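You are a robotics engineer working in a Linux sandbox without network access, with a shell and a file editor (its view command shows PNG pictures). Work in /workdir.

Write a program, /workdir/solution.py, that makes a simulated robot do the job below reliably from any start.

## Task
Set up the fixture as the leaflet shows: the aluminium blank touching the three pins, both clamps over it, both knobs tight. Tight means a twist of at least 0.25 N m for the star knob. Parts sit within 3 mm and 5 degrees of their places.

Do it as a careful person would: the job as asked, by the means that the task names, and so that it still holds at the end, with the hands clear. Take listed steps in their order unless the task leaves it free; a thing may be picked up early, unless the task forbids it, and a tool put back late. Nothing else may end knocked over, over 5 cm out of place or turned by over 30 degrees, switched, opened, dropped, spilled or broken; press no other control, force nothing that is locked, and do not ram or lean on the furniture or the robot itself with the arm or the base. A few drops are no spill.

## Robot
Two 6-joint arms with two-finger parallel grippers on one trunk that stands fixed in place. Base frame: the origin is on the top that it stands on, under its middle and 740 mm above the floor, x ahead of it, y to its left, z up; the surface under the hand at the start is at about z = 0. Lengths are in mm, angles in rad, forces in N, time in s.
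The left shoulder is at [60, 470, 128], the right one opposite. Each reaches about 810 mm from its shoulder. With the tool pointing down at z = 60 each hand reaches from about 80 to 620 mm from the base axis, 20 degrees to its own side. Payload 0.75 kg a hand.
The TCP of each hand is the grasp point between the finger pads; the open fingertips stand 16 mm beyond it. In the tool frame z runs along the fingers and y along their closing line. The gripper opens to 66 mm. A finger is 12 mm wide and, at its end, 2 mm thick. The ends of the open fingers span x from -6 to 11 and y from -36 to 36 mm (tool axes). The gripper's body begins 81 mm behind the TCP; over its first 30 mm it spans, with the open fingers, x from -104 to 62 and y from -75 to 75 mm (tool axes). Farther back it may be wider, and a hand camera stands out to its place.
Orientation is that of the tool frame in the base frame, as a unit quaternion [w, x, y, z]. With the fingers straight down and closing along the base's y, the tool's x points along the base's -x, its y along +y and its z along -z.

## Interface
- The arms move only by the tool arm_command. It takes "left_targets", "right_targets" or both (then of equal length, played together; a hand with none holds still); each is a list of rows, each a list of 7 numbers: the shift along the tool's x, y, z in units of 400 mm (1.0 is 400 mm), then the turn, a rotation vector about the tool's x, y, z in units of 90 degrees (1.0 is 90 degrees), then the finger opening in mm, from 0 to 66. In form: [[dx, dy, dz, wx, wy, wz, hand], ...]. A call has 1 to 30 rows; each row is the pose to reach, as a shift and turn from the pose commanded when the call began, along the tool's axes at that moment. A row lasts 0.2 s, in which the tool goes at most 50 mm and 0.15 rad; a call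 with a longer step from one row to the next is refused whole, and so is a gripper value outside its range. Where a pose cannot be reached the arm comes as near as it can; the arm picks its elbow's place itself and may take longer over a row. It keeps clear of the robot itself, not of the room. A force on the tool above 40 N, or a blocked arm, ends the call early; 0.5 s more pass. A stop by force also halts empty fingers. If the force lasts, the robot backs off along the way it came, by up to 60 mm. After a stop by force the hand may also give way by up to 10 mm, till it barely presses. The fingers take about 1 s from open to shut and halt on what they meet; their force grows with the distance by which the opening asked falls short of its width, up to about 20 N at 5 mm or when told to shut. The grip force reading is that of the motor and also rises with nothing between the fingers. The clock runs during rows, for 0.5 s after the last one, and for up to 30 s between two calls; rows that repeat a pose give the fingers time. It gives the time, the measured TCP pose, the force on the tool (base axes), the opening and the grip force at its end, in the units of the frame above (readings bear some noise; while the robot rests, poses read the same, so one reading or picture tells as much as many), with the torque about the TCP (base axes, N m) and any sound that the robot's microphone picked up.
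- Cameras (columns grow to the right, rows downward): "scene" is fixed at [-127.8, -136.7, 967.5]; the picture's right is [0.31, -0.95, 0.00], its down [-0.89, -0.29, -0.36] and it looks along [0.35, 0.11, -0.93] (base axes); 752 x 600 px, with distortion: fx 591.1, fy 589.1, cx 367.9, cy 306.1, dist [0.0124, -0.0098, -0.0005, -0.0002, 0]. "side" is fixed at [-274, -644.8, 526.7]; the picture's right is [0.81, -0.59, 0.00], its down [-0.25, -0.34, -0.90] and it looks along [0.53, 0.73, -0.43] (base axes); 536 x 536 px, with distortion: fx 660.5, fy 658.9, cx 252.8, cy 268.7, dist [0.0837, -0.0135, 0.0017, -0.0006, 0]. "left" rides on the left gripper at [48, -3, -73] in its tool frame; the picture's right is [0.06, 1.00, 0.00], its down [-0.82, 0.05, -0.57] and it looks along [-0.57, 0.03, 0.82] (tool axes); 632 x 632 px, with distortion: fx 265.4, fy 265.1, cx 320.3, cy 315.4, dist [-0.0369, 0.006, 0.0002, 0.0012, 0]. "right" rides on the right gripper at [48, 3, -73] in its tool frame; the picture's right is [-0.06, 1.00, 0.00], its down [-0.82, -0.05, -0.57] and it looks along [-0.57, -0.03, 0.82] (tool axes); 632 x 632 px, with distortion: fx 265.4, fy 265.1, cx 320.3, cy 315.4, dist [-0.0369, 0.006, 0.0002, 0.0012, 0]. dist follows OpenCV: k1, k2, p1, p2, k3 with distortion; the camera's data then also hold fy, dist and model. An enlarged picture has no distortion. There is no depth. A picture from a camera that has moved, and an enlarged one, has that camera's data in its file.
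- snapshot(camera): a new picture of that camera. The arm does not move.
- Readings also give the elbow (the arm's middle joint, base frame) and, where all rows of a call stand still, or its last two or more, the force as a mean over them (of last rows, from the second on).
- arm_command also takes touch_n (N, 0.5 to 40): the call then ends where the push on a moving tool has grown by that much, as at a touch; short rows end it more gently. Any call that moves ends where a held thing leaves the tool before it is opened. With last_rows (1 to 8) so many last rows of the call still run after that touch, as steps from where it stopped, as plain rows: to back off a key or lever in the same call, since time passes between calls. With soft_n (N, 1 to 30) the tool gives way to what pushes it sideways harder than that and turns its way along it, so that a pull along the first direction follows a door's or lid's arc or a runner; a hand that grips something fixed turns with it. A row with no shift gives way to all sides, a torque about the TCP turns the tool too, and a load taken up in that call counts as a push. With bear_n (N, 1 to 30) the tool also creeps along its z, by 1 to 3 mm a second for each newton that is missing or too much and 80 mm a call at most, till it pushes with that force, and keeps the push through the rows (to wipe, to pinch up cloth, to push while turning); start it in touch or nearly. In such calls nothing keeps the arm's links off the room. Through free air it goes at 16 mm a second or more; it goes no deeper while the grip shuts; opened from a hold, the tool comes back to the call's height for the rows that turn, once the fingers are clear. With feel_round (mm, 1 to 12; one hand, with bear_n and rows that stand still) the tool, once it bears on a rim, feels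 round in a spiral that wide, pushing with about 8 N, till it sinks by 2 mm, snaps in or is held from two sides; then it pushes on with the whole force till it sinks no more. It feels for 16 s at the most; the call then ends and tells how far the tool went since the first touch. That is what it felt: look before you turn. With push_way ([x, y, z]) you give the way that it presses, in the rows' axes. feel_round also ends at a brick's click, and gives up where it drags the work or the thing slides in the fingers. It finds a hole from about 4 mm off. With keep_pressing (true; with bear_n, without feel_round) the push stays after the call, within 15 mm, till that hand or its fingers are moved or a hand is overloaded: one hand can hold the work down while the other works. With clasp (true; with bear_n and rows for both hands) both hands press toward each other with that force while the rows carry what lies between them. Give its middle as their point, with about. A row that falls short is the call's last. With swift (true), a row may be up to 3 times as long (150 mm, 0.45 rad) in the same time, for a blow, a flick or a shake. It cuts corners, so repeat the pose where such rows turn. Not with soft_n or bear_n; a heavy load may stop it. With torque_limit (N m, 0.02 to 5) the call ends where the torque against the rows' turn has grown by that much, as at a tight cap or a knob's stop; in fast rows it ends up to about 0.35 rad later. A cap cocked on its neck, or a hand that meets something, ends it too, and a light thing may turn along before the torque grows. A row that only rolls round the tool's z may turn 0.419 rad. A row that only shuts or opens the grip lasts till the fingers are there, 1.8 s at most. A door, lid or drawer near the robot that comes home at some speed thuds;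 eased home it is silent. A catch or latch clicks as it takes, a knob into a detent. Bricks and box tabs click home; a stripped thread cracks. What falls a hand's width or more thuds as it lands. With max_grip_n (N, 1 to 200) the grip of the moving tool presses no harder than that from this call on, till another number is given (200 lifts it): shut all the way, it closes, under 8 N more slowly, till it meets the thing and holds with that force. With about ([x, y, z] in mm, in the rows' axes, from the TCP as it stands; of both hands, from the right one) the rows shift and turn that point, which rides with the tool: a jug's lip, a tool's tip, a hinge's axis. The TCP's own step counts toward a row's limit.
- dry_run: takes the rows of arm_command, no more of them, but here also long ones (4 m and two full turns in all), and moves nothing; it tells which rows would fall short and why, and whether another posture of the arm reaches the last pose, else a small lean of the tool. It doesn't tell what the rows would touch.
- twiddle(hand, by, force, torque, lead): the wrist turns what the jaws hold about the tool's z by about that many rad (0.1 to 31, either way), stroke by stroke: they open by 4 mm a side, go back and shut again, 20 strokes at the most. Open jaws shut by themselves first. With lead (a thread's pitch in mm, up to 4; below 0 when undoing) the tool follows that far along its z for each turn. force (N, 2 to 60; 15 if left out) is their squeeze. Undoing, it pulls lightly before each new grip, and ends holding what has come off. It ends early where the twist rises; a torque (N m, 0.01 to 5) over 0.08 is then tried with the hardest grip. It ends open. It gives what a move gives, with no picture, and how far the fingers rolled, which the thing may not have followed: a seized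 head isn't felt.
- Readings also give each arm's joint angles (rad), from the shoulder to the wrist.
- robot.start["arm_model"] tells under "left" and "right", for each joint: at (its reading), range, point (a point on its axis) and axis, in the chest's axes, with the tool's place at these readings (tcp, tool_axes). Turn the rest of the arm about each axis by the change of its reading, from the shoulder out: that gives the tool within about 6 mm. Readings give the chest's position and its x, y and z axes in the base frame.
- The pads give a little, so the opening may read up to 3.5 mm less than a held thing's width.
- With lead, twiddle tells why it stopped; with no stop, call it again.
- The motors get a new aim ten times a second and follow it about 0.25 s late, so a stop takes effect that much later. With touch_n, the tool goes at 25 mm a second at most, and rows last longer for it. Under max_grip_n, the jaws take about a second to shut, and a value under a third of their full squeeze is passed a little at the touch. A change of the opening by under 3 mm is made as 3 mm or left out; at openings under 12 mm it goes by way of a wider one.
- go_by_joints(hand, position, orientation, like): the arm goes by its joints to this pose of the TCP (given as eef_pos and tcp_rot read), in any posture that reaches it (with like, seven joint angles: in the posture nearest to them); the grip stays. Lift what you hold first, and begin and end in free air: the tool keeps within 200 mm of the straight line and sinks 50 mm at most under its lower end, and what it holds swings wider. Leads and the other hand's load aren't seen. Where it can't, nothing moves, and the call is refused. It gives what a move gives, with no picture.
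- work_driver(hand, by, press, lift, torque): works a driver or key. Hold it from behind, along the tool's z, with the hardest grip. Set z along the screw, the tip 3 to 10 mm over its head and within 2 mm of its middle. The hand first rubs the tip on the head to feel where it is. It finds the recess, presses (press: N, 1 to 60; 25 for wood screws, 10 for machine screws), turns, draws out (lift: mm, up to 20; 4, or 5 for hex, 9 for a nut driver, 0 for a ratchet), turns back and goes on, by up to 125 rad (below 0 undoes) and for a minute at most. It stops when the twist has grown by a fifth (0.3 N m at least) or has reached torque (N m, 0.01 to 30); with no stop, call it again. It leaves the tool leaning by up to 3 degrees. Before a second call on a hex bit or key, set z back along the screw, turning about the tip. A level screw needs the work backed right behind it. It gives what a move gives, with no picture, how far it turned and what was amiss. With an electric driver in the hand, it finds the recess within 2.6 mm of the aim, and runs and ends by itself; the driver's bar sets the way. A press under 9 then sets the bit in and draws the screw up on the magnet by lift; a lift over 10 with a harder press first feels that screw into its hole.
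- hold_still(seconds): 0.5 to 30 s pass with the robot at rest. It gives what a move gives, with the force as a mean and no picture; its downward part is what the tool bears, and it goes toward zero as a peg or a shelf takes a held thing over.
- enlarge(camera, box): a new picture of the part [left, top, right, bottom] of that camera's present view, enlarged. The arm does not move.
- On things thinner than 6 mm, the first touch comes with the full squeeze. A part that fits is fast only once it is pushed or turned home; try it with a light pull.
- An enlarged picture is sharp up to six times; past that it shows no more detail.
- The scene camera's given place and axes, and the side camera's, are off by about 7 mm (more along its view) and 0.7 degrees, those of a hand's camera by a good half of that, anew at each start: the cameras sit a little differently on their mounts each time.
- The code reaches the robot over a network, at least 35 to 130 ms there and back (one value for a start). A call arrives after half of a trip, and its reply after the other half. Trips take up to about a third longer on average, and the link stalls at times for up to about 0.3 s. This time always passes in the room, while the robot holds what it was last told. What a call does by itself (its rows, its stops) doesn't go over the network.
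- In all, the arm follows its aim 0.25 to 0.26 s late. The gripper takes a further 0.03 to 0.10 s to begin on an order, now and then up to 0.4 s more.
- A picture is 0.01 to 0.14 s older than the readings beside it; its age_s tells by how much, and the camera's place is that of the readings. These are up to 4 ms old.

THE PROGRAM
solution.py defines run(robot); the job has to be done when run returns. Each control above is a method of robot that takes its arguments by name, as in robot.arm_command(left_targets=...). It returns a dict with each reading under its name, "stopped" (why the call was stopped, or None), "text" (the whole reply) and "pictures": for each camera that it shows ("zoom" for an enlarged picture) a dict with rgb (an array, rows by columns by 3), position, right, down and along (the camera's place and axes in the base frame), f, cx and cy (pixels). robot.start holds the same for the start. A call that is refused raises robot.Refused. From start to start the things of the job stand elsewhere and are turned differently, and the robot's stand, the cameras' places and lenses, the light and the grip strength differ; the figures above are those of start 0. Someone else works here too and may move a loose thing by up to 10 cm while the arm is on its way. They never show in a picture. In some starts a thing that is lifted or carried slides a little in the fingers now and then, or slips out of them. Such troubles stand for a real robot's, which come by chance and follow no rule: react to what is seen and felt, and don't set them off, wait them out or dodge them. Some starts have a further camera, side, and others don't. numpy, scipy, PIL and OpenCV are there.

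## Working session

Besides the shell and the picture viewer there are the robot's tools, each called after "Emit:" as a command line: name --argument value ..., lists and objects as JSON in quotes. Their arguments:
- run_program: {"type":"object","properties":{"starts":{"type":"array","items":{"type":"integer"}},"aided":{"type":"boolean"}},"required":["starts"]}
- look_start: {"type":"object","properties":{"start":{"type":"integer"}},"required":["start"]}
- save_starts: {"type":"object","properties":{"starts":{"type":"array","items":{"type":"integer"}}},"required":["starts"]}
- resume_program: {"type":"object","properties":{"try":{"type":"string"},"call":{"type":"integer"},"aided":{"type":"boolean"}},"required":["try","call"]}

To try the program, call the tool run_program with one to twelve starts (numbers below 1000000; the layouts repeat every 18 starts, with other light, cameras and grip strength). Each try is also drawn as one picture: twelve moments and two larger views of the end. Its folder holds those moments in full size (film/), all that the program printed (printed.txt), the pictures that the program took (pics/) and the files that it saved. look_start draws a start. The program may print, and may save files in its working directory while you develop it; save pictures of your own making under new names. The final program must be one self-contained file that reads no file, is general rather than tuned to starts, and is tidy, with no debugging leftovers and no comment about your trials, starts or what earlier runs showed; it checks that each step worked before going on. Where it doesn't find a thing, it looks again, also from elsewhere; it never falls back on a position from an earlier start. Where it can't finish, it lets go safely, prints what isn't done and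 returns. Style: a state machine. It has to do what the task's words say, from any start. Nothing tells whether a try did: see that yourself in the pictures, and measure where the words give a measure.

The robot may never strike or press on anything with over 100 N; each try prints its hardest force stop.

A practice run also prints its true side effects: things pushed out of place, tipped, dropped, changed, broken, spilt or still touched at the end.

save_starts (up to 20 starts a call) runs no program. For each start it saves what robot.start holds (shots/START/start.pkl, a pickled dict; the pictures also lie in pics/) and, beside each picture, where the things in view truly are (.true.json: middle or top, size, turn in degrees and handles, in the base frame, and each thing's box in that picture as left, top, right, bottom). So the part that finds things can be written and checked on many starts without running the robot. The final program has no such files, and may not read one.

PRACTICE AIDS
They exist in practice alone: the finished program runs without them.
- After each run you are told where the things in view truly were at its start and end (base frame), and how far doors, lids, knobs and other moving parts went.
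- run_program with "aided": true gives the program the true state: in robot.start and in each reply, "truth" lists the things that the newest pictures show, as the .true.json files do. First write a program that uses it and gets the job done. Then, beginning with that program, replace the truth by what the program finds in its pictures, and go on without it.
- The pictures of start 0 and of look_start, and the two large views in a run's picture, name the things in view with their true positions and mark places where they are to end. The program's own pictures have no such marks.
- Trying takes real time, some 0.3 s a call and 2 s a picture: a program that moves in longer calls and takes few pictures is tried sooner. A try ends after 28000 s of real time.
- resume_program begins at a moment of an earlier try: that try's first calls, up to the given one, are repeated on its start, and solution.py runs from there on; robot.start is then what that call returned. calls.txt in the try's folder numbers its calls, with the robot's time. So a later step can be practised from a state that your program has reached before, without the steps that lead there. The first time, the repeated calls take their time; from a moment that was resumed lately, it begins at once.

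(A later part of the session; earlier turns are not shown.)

Emit:
run_program --starts '[0,1,5]' --aided true

```text
start 0: the program ran to its end; ended at 272 s after 196 calls; force stops 0; side effects: none; picture: runs/004_start0/film.png
truly, at the start (base frame, mm): fixture plate middle [238.0, 61.0, 32.0], turned -34.0 degrees; locating pin middle [200.0, 271.0, 19.0], turned 104.0 degrees; locating pin middle [485.0, 238.0, 19.0], turned 165.0 degrees; locating pin middle [440.0, 218.0, 19.0], turned 159.0 degrees; aluminium blank middle [423.0, 89.0, 10.0], turned -107.0 degrees; strap clamp middle [402.0, -211.0, 7.0], turned 86.0 degrees; strap clamp middle [128.0, -132.0, 7.0], turned -67.0 degrees; star knob middle [453.0, -90.0, 11.0], turned -30.0 degrees; star knob middle [320.0, -271.0, 11.0], turned 33.0 degrees; clamp rest middle [275.0, -145.0, 14.0], turned -90.0 degrees; pin rack middle [248.0, 260.0, 9.0], turned -90.0 degrees; fixture leaflet middle [608.0, 19.0, 133.0], turned -90.0 degrees; brass thumb nut middle [328.0, 480.0, 8.0], turned -90.0 degrees; flanged bush middle [248.0, 480.0, 11.0], turned -90.0 degrees
truly, at the end (base frame, mm): fixture plate middle [238.0, 61.0, 32.0], turned -34.0 degrees; locating pin middle [200.0, 271.0, 19.0], turned 104.0 degrees; locating pin middle [485.0, 238.0, 19.0], turned 165.0 degrees; locating pin middle [440.0, 218.0, 19.0], turned 159.0 degrees; aluminium blank middle [423.0, 89.0, 10.0], turned -107.0 degrees; strap clamp middle [402.0, -211.0, 7.0], turned 86.0 degrees; strap clamp middle [128.0, -132.0, 7.0], turned -67.0 degrees; star knob middle [453.0, -90.0, 11.0], turned -30.0 degrees; star knob middle [320.0, -271.0, 11.0], turned 33.0 degrees; clamp rest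 middle [275.0, -145.0, 14.0], turned -90.0 degrees; flanged bush middle [248.0, 480.0, 11.0], turned -90.0 degrees; brass thumb nut middle [328.0, 480.0, 8.0], turned -90.0 degrees; pin rack middle [248.0, 260.0, 9.0], turned -90.0 degrees; steel roller middle [268.0, 561.0, 20.0], turned -90.0 degrees; brass thumb nut middle [338.0, 545.0, 8.0], turned -90.0 degrees; steel roller middle [228.0, 561.0, 20.0], turned -90.0 degrees
100.  132.] err [ 0.1 -2.3 -3.2] [-0.37  0.19  0.09] [-2.72, -4.03, -2.18] None
right cmd [ 300.  -100.   130.5] err [ 0.2 -2.  -1.5] [-0.21  0.15  0.09] [-1.1, -1.54, -1.03] None
right cmd [ 300. -100.  129.] err [ 0.9 -0.9  0.2] [0.   0.   0.09] [1.57, 1.93, 0.81] None
right cmd [ 300.  -100.   127.5] err [ 1.4 -0.3  1.4] [ 0.21 -0.15  0.09] [1.78, 1.94, 1.34] None
right cmd [ 300. -100.  126.] err [ 1.3 -0.4  1.9] [ 0.37 -0.19  0.09] [2.1, 2.91, 1.9] None
right cmd [ 300.  -100.   124.5] err [ 1.4 -0.2  2.5] [ 0.37 -0.19  0.09] [2.16, 2.94, 2.27] None
right cmd [ 300. -100.  123.] err [1.3 0.3 3.7] [ 0.58 -0.34  0.09] [1.64, 1.19, 2.03] None
right cmd [ 300.  -100.   121.5] err [1.5 0.7 4.9] [ 0.58 -0.34  0.09] [1.01, 0.29, 2.42] None
right cmd [ 300. -100.  120.] err [1.5 0.8 5.4] [ 0.73 -0.38  0.09] [0.94, 0.66, 2.7] None
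right cmd [ 300.  -100.   118.5] err [1.3 0.4 5.5] [ 0.58 -0.34  0.09] [0.7, 1.3, 2.52] None
right cmd [ 300. -100.  117.] err [1.6 0.7 5.7] [ 0.58 -0.34  0.09] [0.34, 0.06, 2.3] None
right cmd [ 300.  -100.   115.5] err [1.7 0.8 5.5] [ 0.63 -0.44  0.09] [0.66, 0.48, 2.8] None
right cmd [ 300. -100.  114.] err [1.1 0.3 5.2] [ 0.58 -0.34  0.09] [0.73, 1.03, 2.48] None
right cmd [ 300.  -100.   112.5] err [1.3 0.9 6. ] [ 0.63 -0.44  0.09] [0.81, 0.79, 2.52] None
right cmd [ 300. -100.  111.] err [1.1 0.7 5. ] [ 0.58 -0.34  0.09] [-0.54, -0.86, 1.86] None
right cmd [ 300.  -100.   109.5] err [1.3 0.9 4.6] [ 0.58 -0.34  0.09] [0.86, 0.9, 2.49] None
right cmd [ 300. -100.  108.] err [1.4 0.9 5.5] [ 0.63 -0.44  0.09] [0.68, 0.74, 2.58] None
right cmd [ 300.  -100.   109.5] err [0.8 0.5 3.5] [ 0.48 -0.39  0.09] [0.33, 0.15, 1.36] None
right cmd [ 300. -100.  111.] err [0.6 0.1 1.8] [ 0.42 -0.29  0.09] [0.0, 0.31, 0.55] None
right cmd [ 300.  -100.   112.5] err [ 0.1 -1.   0.2] [ 0.05 -0.1   0.09] [-1.33, -1.76, -1.07] None
right cmd [ 300. -100.  114.] err [-0.2 -1.5 -1.2] [-0.16  0.05  0.09] [-2.01, -2.8, -1.25] None
right cmd [ 300.  -100.   115.5] err [-0.6 -2.  -2.5] [-0.21  0.15  0.09] [-2.17, -3.63, -1.97] None
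right cmd [ 300. -100.  117.] err [-0.8 -2.2 -2.8] [-0.37  0.19  0.09] [-2.34, -3.81, -2.51] None
right cmd [ 300.  -100.   118.5] err [-0.5 -1.8 -3.1] [-0.37  0.19  0.09] [-2.52, -4.33, -2.33] None
right cmd [ 300. -100.  120.] err [-0.7 -2.  -4.3] [-0.42  0.29  0.09] [-1.26, -2.31, -2.48] None
[299.3, -101.9, 116.3] [-1.03, -1.75, -2.12]
[299.4, -101.6, 116.8] [-0.89, -1.47, -1.75]
[299.6, -101.3, 117.1] [-1.0, -1.92, -1.59]

start 1: the program ran to its end; ended at 262 s after 196 calls; force stops 0; side effects: none; picture: runs/004_start1/film.png
truly, at the start (base frame, mm): fixture plate middle [238.0, 50.0, 32.0], turned -90.0 degrees; locating pin middle [121.0, 142.0, 19.0], turned -77.0 degrees; locating pin middle [383.0, 184.0, 19.0], turned 31.0 degrees; locating pin middle [254.0, 272.0, 19.0], turned 102.0 degrees; aluminium blank middle [358.0, 336.0, 10.0], turned 129.0 degrees; strap clamp middle [361.0, -160.0, 7.0], turned 88.0 degrees; strap clamp middle [84.0, 44.0, 7.0], turned 134.0 degrees; star knob middle [414.0, -56.0, 11.0], turned -101.0 degrees; star knob middle [328.0, -104.0, 11.0], turned 167.0 degrees; clamp rest middle [225.0, -145.0, 14.0], turned -90.0 degrees; fixture leaflet middle [561.0, 124.0, 133.0], turned -86.0 degrees; pin rack middle [198.0, 260.0, 9.0], turned -90.0 degrees; brass thumb nut middle [278.0, 480.0, 8.0], turned -90.0 degrees; flanged bush middle [198.0, 480.0, 11.0], turned -90.0 degrees
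truly, at the end (base frame, mm): fixture plate middle [238.0, 50.0, 32.0], turned -90.0 degrees; locating pin middle [121.0, 142.0, 19.0], turned -77.0 degrees; locating pin middle [383.0, 184.0, 19.0], turned 31.0 degrees; locating pin middle [254.0, 272.0, 19.0], turned 102.0 degrees; aluminium blank middle [358.0, 336.0, 10.0], turned 129.0 degrees; strap clamp middle [361.0, -160.0, 7.0], turned 88.0 degrees; strap clamp middle [84.0, 44.0, 7.0], turned 134.0 degrees; star knob middle [414.0, -56.0, 11.0], turned -101.0 degrees; star knob middle [328.0, -104.0, 11.0], turned 167.0 degrees; clamp rest middle [225.0, -145.0, 14.0], turned -90.0 degrees; brass thumb nut middle [278.0, 480.0, 8.0], turned -90.0 degrees; flanged bush middle [198.0, 480.0, 11.0], turned -90.0 degrees; brass thumb nut middle [288.0, 545.0, 8.0], turned -90.0 degrees; steel roller middle [218.0, 561.0, 20.0], turned -90.0 degrees; pin rack middle [198.0, 260.0, 9.0], turned -90.0 degrees; steel roller middle [178.0, 561.0, 20.0], turned -90.0 degrees
0.22  0.4   0.09] [-1.88, -3.21, -2.63] None
right cmd [ 300.  -100.   130.5] err [-0.5 -3.4 -1.2] [-0.01  0.26  0.09] [-0.36, -1.12, -1.14] None
right cmd [ 300. -100.  129.] err [-0.1 -2.9  0.4] [-0.01  0.26  0.09] [-0.93, -1.81, -1.13] None
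right cmd [ 300.  -100.   127.5] err [ 0.5 -1.7  1.9] [0.36 0.06 0.09] [1.23, 0.8, 0.97] None
right cmd [ 300. -100.  126.] err [ 0.9 -1.1  3. ] [ 0.62 -0.18  0.09] [1.72, 1.85, 1.86] None
right cmd [ 300.  -100.   124.5] err [ 0.8 -1.   4.3] [ 0.62 -0.18  0.09] [1.75, 1.37, 2.01] None
right cmd [ 300. -100.  123.] err [ 1.  -0.6  4.7] [ 0.62 -0.18  0.09] [1.56, 1.28, 2.46] None
right cmd [ 300.  -100.   121.5] err [ 0.9 -0.7  5.4] [ 0.78 -0.23  0.09] [1.26, 1.53, 2.41] None
right cmd [ 300. -100.  120.] err [ 1.2 -0.6  6.2] [ 0.93 -0.27  0.09] [1.26, 0.63, 2.58] None
right cmd [ 300.  -100.   118.5] err [ 0.9 -0.9  5.5] [ 0.93 -0.27  0.09] [0.5, 0.02, 2.06] None
right cmd [ 300. -100.  117.] err [ 1.1 -0.6  6.6] [ 0.99 -0.37  0.09] [0.14, 0.4, 2.61] None
right cmd [ 300.  -100.   115.5] err [ 0.6 -0.9  6.1] [ 0.83 -0.33  0.09] [0.6, 0.94, 2.48] None
right cmd [ 300. -100.  114.] err [ 0.9 -0.5  6.5] [ 0.83 -0.33  0.09] [0.15, -0.54, 2.33] None
right cmd [ 300.  -100.   112.5] err [ 1.  -0.3  5.8] [ 0.83 -0.33  0.09] [0.96, 0.41, 2.69] None
right cmd [ 300. -100.  111.] err [1.1 0.2 5.8] [ 0.83 -0.33  0.09] [1.19, 0.28, 2.8] None
right cmd [ 300.  -100.   109.5] err [1.6 0.5 5.5] [ 0.83 -0.33  0.09] [0.81, 0.55, 2.93] None
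right cmd [ 300. -100.  108.] err [ 0.8 -0.1  4.5] [ 0.83 -0.33  0.09] [0.78, 1.17, 2.24] None
right cmd [ 300.  -100.   109.5] err [ 0.5 -0.5  2.8] [ 0.78 -0.23  0.09] [0.11, -0.35, 1.3] None
right cmd [ 300. -100.  111.] err [ 0.3 -1.1  1.3] [ 0.62 -0.18  0.09] [0.46, 0.49, 1.17] None
right cmd [ 300.  -100.   112.5] err [-0.7 -2.5 -0.2] [0.2  0.11 0.09] [-1.35, -2.41, -0.96] None
right cmd [ 300. -100.  114.] err [-1.  -2.8 -1.6] [-0.01  0.26  0.09] [-0.87, -1.6, -1.03] None
right cmd [ 300.  -100.   115.5] err [-1.6 -3.4 -2.7] [-0.16  0.3   0.09] [-1.89, -3.83, -2.22] None
right cmd [ 300. -100.  117.] err [-1.3 -3.2 -2.7] [-0.16  0.3   0.09] [-2.0, -4.27, -2.59] None
right cmd [ 300.  -100.   118.5] err [-0.9 -2.4 -2.2] [-0.16  0.3   0.09] [-2.24, -4.17, -2.15] None
right cmd [ 300. -100.  120.] err [-1.1 -2.5 -3.4] [-0.22  0.4   0.09] [-1.21, -2.98, -2.66] None
[299.1, -102.2, 116.9] [-0.78, -2.13, -2.03]
[299.2, -101.9, 117.4] [-0.24, -1.21, -1.38]
[299.0, -101.9, 117.8] [0.36, 0.24, -1.11]

start 5: the program ran to its end; ended at 254 s after 196 calls; force stops 0; side effects: none; picture: runs/004_start5/film.png
truly, at the start (base frame, mm): fixture plate middle [223.0, -57.0, 32.0], turned -43.0 degrees; locating pin middle [250.0, 237.0, 19.0], turned -115.0 degrees; locating pin middle [259.0, 142.0, 19.0], turned 137.0 degrees; locating pin middle [279.0, 200.0, 19.0], turned 8.0 degrees; aluminium blank middle [365.0, 181.0, 10.0], turned -168.0 degrees; strap clamp middle [371.0, -401.0, 7.0], turned -2.0 degrees; strap clamp middle [149.0, -274.0, 11.0], turned -113.0 degrees; star knob middle [404.0, -187.0, 11.0], turned 103.0 degrees; star knob middle [357.0, -274.0, 11.0], turned 17.0 degrees; pin rack middle [198.0, 160.0, 9.0],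 turned -90.0 degrees; fixture leaflet middle [573.0, -18.0, 133.0], turned -93.0 degrees; clamp rest middle [225.0, -245.0, 14.0], turned -90.0 degrees; brass thumb nut middle [278.0, 380.0, 8.0], turned -90.0 degrees; flanged bush middle [198.0, 380.0, 11.0], turned -90.0 degrees; brass thumb nut middle [288.0, 445.0, 8.0], turned -90.0 degrees
truly, at the end (base frame, mm): fixture plate middle [223.0, -57.0, 32.0], turned -43.0 degrees; locating pin middle [250.0, 237.0, 19.0], turned -115.0 degrees; locating pin middle [259.0, 142.0, 19.0], turned 137.0 degrees; locating pin middle [279.0, 200.0, 19.0], turned 8.0 degrees; aluminium blank middle [365.0, 181.0, 10.0], turned -168.0 degrees; strap clamp middle [371.0, -401.0, 7.0], turned -2.0 degrees; strap clamp middle [149.0, -274.0, 11.0], turned -113.0 degrees; star knob middle [404.0, -187.0, 11.0], turned 103.0 degrees; star knob middle [357.0, -274.0, 11.0], turned 17.0 degrees; clamp rest middle [225.0, -245.0, 14.0], turned -90.0 degrees; fixture leaflet middle [573.0, -18.0, 133.0], turned -93.0 degrees; brass thumb nut middle [278.0, 380.0, 8.0], turned -90.0 degrees; brass thumb nut middle [288.0, 445.0, 8.0], turned -90.0 degrees; steel roller middle [218.0, 461.0, 20.0], turned -90.0 degrees; steel roller middle [218.0, 497.0, 20.0], turned -90.0 degrees; flanged bush middle [198.0, 380.0, 11.0], turned -90.0 degrees
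-2.42, -4.42, -2.1] None
right cmd [ 300.  -100.   130.5] err [ 3.  -4.2 -5.4] [-1.23 -0.15 -0.17] [-1.55, -3.32, -0.88] None
right cmd [ 300. -100.  129.] err [ 3.7 -2.9 -4. ] [-0.86 -0.34 -0.07] [0.12, -0.63, 0.3] None
right cmd [ 300.  -100.   127.5] err [ 3.7 -2.9 -2.6] [-0.86 -0.34 -0.07] [0.46, -0.43, 0.78] None
right cmd [ 300. -100.  126.] err [ 4.3 -1.8 -1.3] [-0.65 -0.49 -0.07] [1.44, 1.31, 2.33] None
right cmd [ 300.  -100.   124.5] err [ 4.2 -2.2 -2.2] [-0.65 -0.49 -0.07] [2.23, 2.04, 2.21] None
right cmd [ 300. -100.  123.] err [ 4.3 -2.  -0.9] [-0.59 -0.59 -0.07] [0.61, -0.24, 1.43] None
right cmd [ 300.  -100.   121.5] err [ 4.3 -1.8 -0.9] [-0.54 -0.69 -0.07] [0.66, 0.63, 2.79] None
right cmd [ 300. -100.  120.] err [ 3.8 -2.3 -1.1] [-0.54 -0.69 -0.07] [0.86, 0.48, 1.91] None
right cmd [ 300.  -100.   118.5] err [ 3.9 -2.1  0.1] [-0.44 -0.63 -0.07] [0.85, 0.7, 2.34] None
right cmd [ 300. -100.  117.] err [ 4.1 -1.7  0.7] [-0.38 -0.73 -0.07] [0.71, 0.16, 2.46] None
right cmd [ 300.  -100.   115.5] err [ 4.3 -1.4  0.8] [-0.38 -0.73 -0.07] [0.59, 0.31, 2.82] None
right cmd [ 300. -100.  114.] err [ 4.1 -1.   1.1] [-0.44 -0.63 -0.07] [0.46, 0.0, 2.31] None
right cmd [ 300.  -100.   112.5] err [ 3.8 -2.1  0.3] [-0.44 -0.63 -0.07] [1.02, 0.79, 2.1] None
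right cmd [ 300. -100.  111.] err [ 3.7 -2.   0.9] [-0.44 -0.63 -0.07] [0.82, 0.25, 2.71] None
right cmd [ 300.  -100.   109.5] err [ 3.5 -2.4  0.3] [-0.44 -0.63 -0.07] [0.11, -0.51, 2.27] None
right cmd [ 300. -100.  108.] err [ 4.  -1.7  0.6] [-0.44 -0.63 -0.07] [0.38, -0.24, 2.75] None
right cmd [ 300.  -100.   109.5] err [ 3.9 -1.8 -1.1] [-0.44 -0.63 -0.07] [0.11, -0.04, 1.81] None
right cmd [ 300. -100.  111.] err [ 3.3 -2.4 -3.4] [-0.8  -0.44 -0.07] [-2.92, -4.31, -0.1] None
right cmd [ 300.  -100.   112.5] err [ 3.  -2.9 -4.8] [-0.96 -0.39 -0.07] [-3.03, -4.59, -0.35] None
right cmd [ 300. -100.  114.] err [ 2.9 -3.2 -5. ] [-1.01 -0.29 -0.07] [-3.47, -6.03, -1.29] None
right cmd [ 300.  -100.   115.5] err [ 2.7 -3.4 -6.4] [-1.17 -0.25 -0.07] [-2.66, -4.47, -1.5] None
right cmd [ 300. -100.  117.] err [ 2.4 -3.7 -7.7] [-1.23 -0.15 -0.07] [-2.04, -3.96, -1.75] None
right cmd [ 300.  -100.   118.5] err [ 2.5 -3.5 -7.7] [-1.38 -0.1  -0.07] [-2.45, -3.76, -2.67] None
right cmd [ 300. -100.  120.] err [ 2.2 -3.9 -9. ] [-1.44 -0.   -0.07] [-1.36, -2.78, -2.57] None
[302.2, -103.6, 111.8] [-1.12, -2.33, -1.99]
[302.3, -103.3, 112.3] [-0.68, -1.71, -1.81]
[302.3, -102.8, 112.8] [-0.43, -1.08, -1.23]
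```

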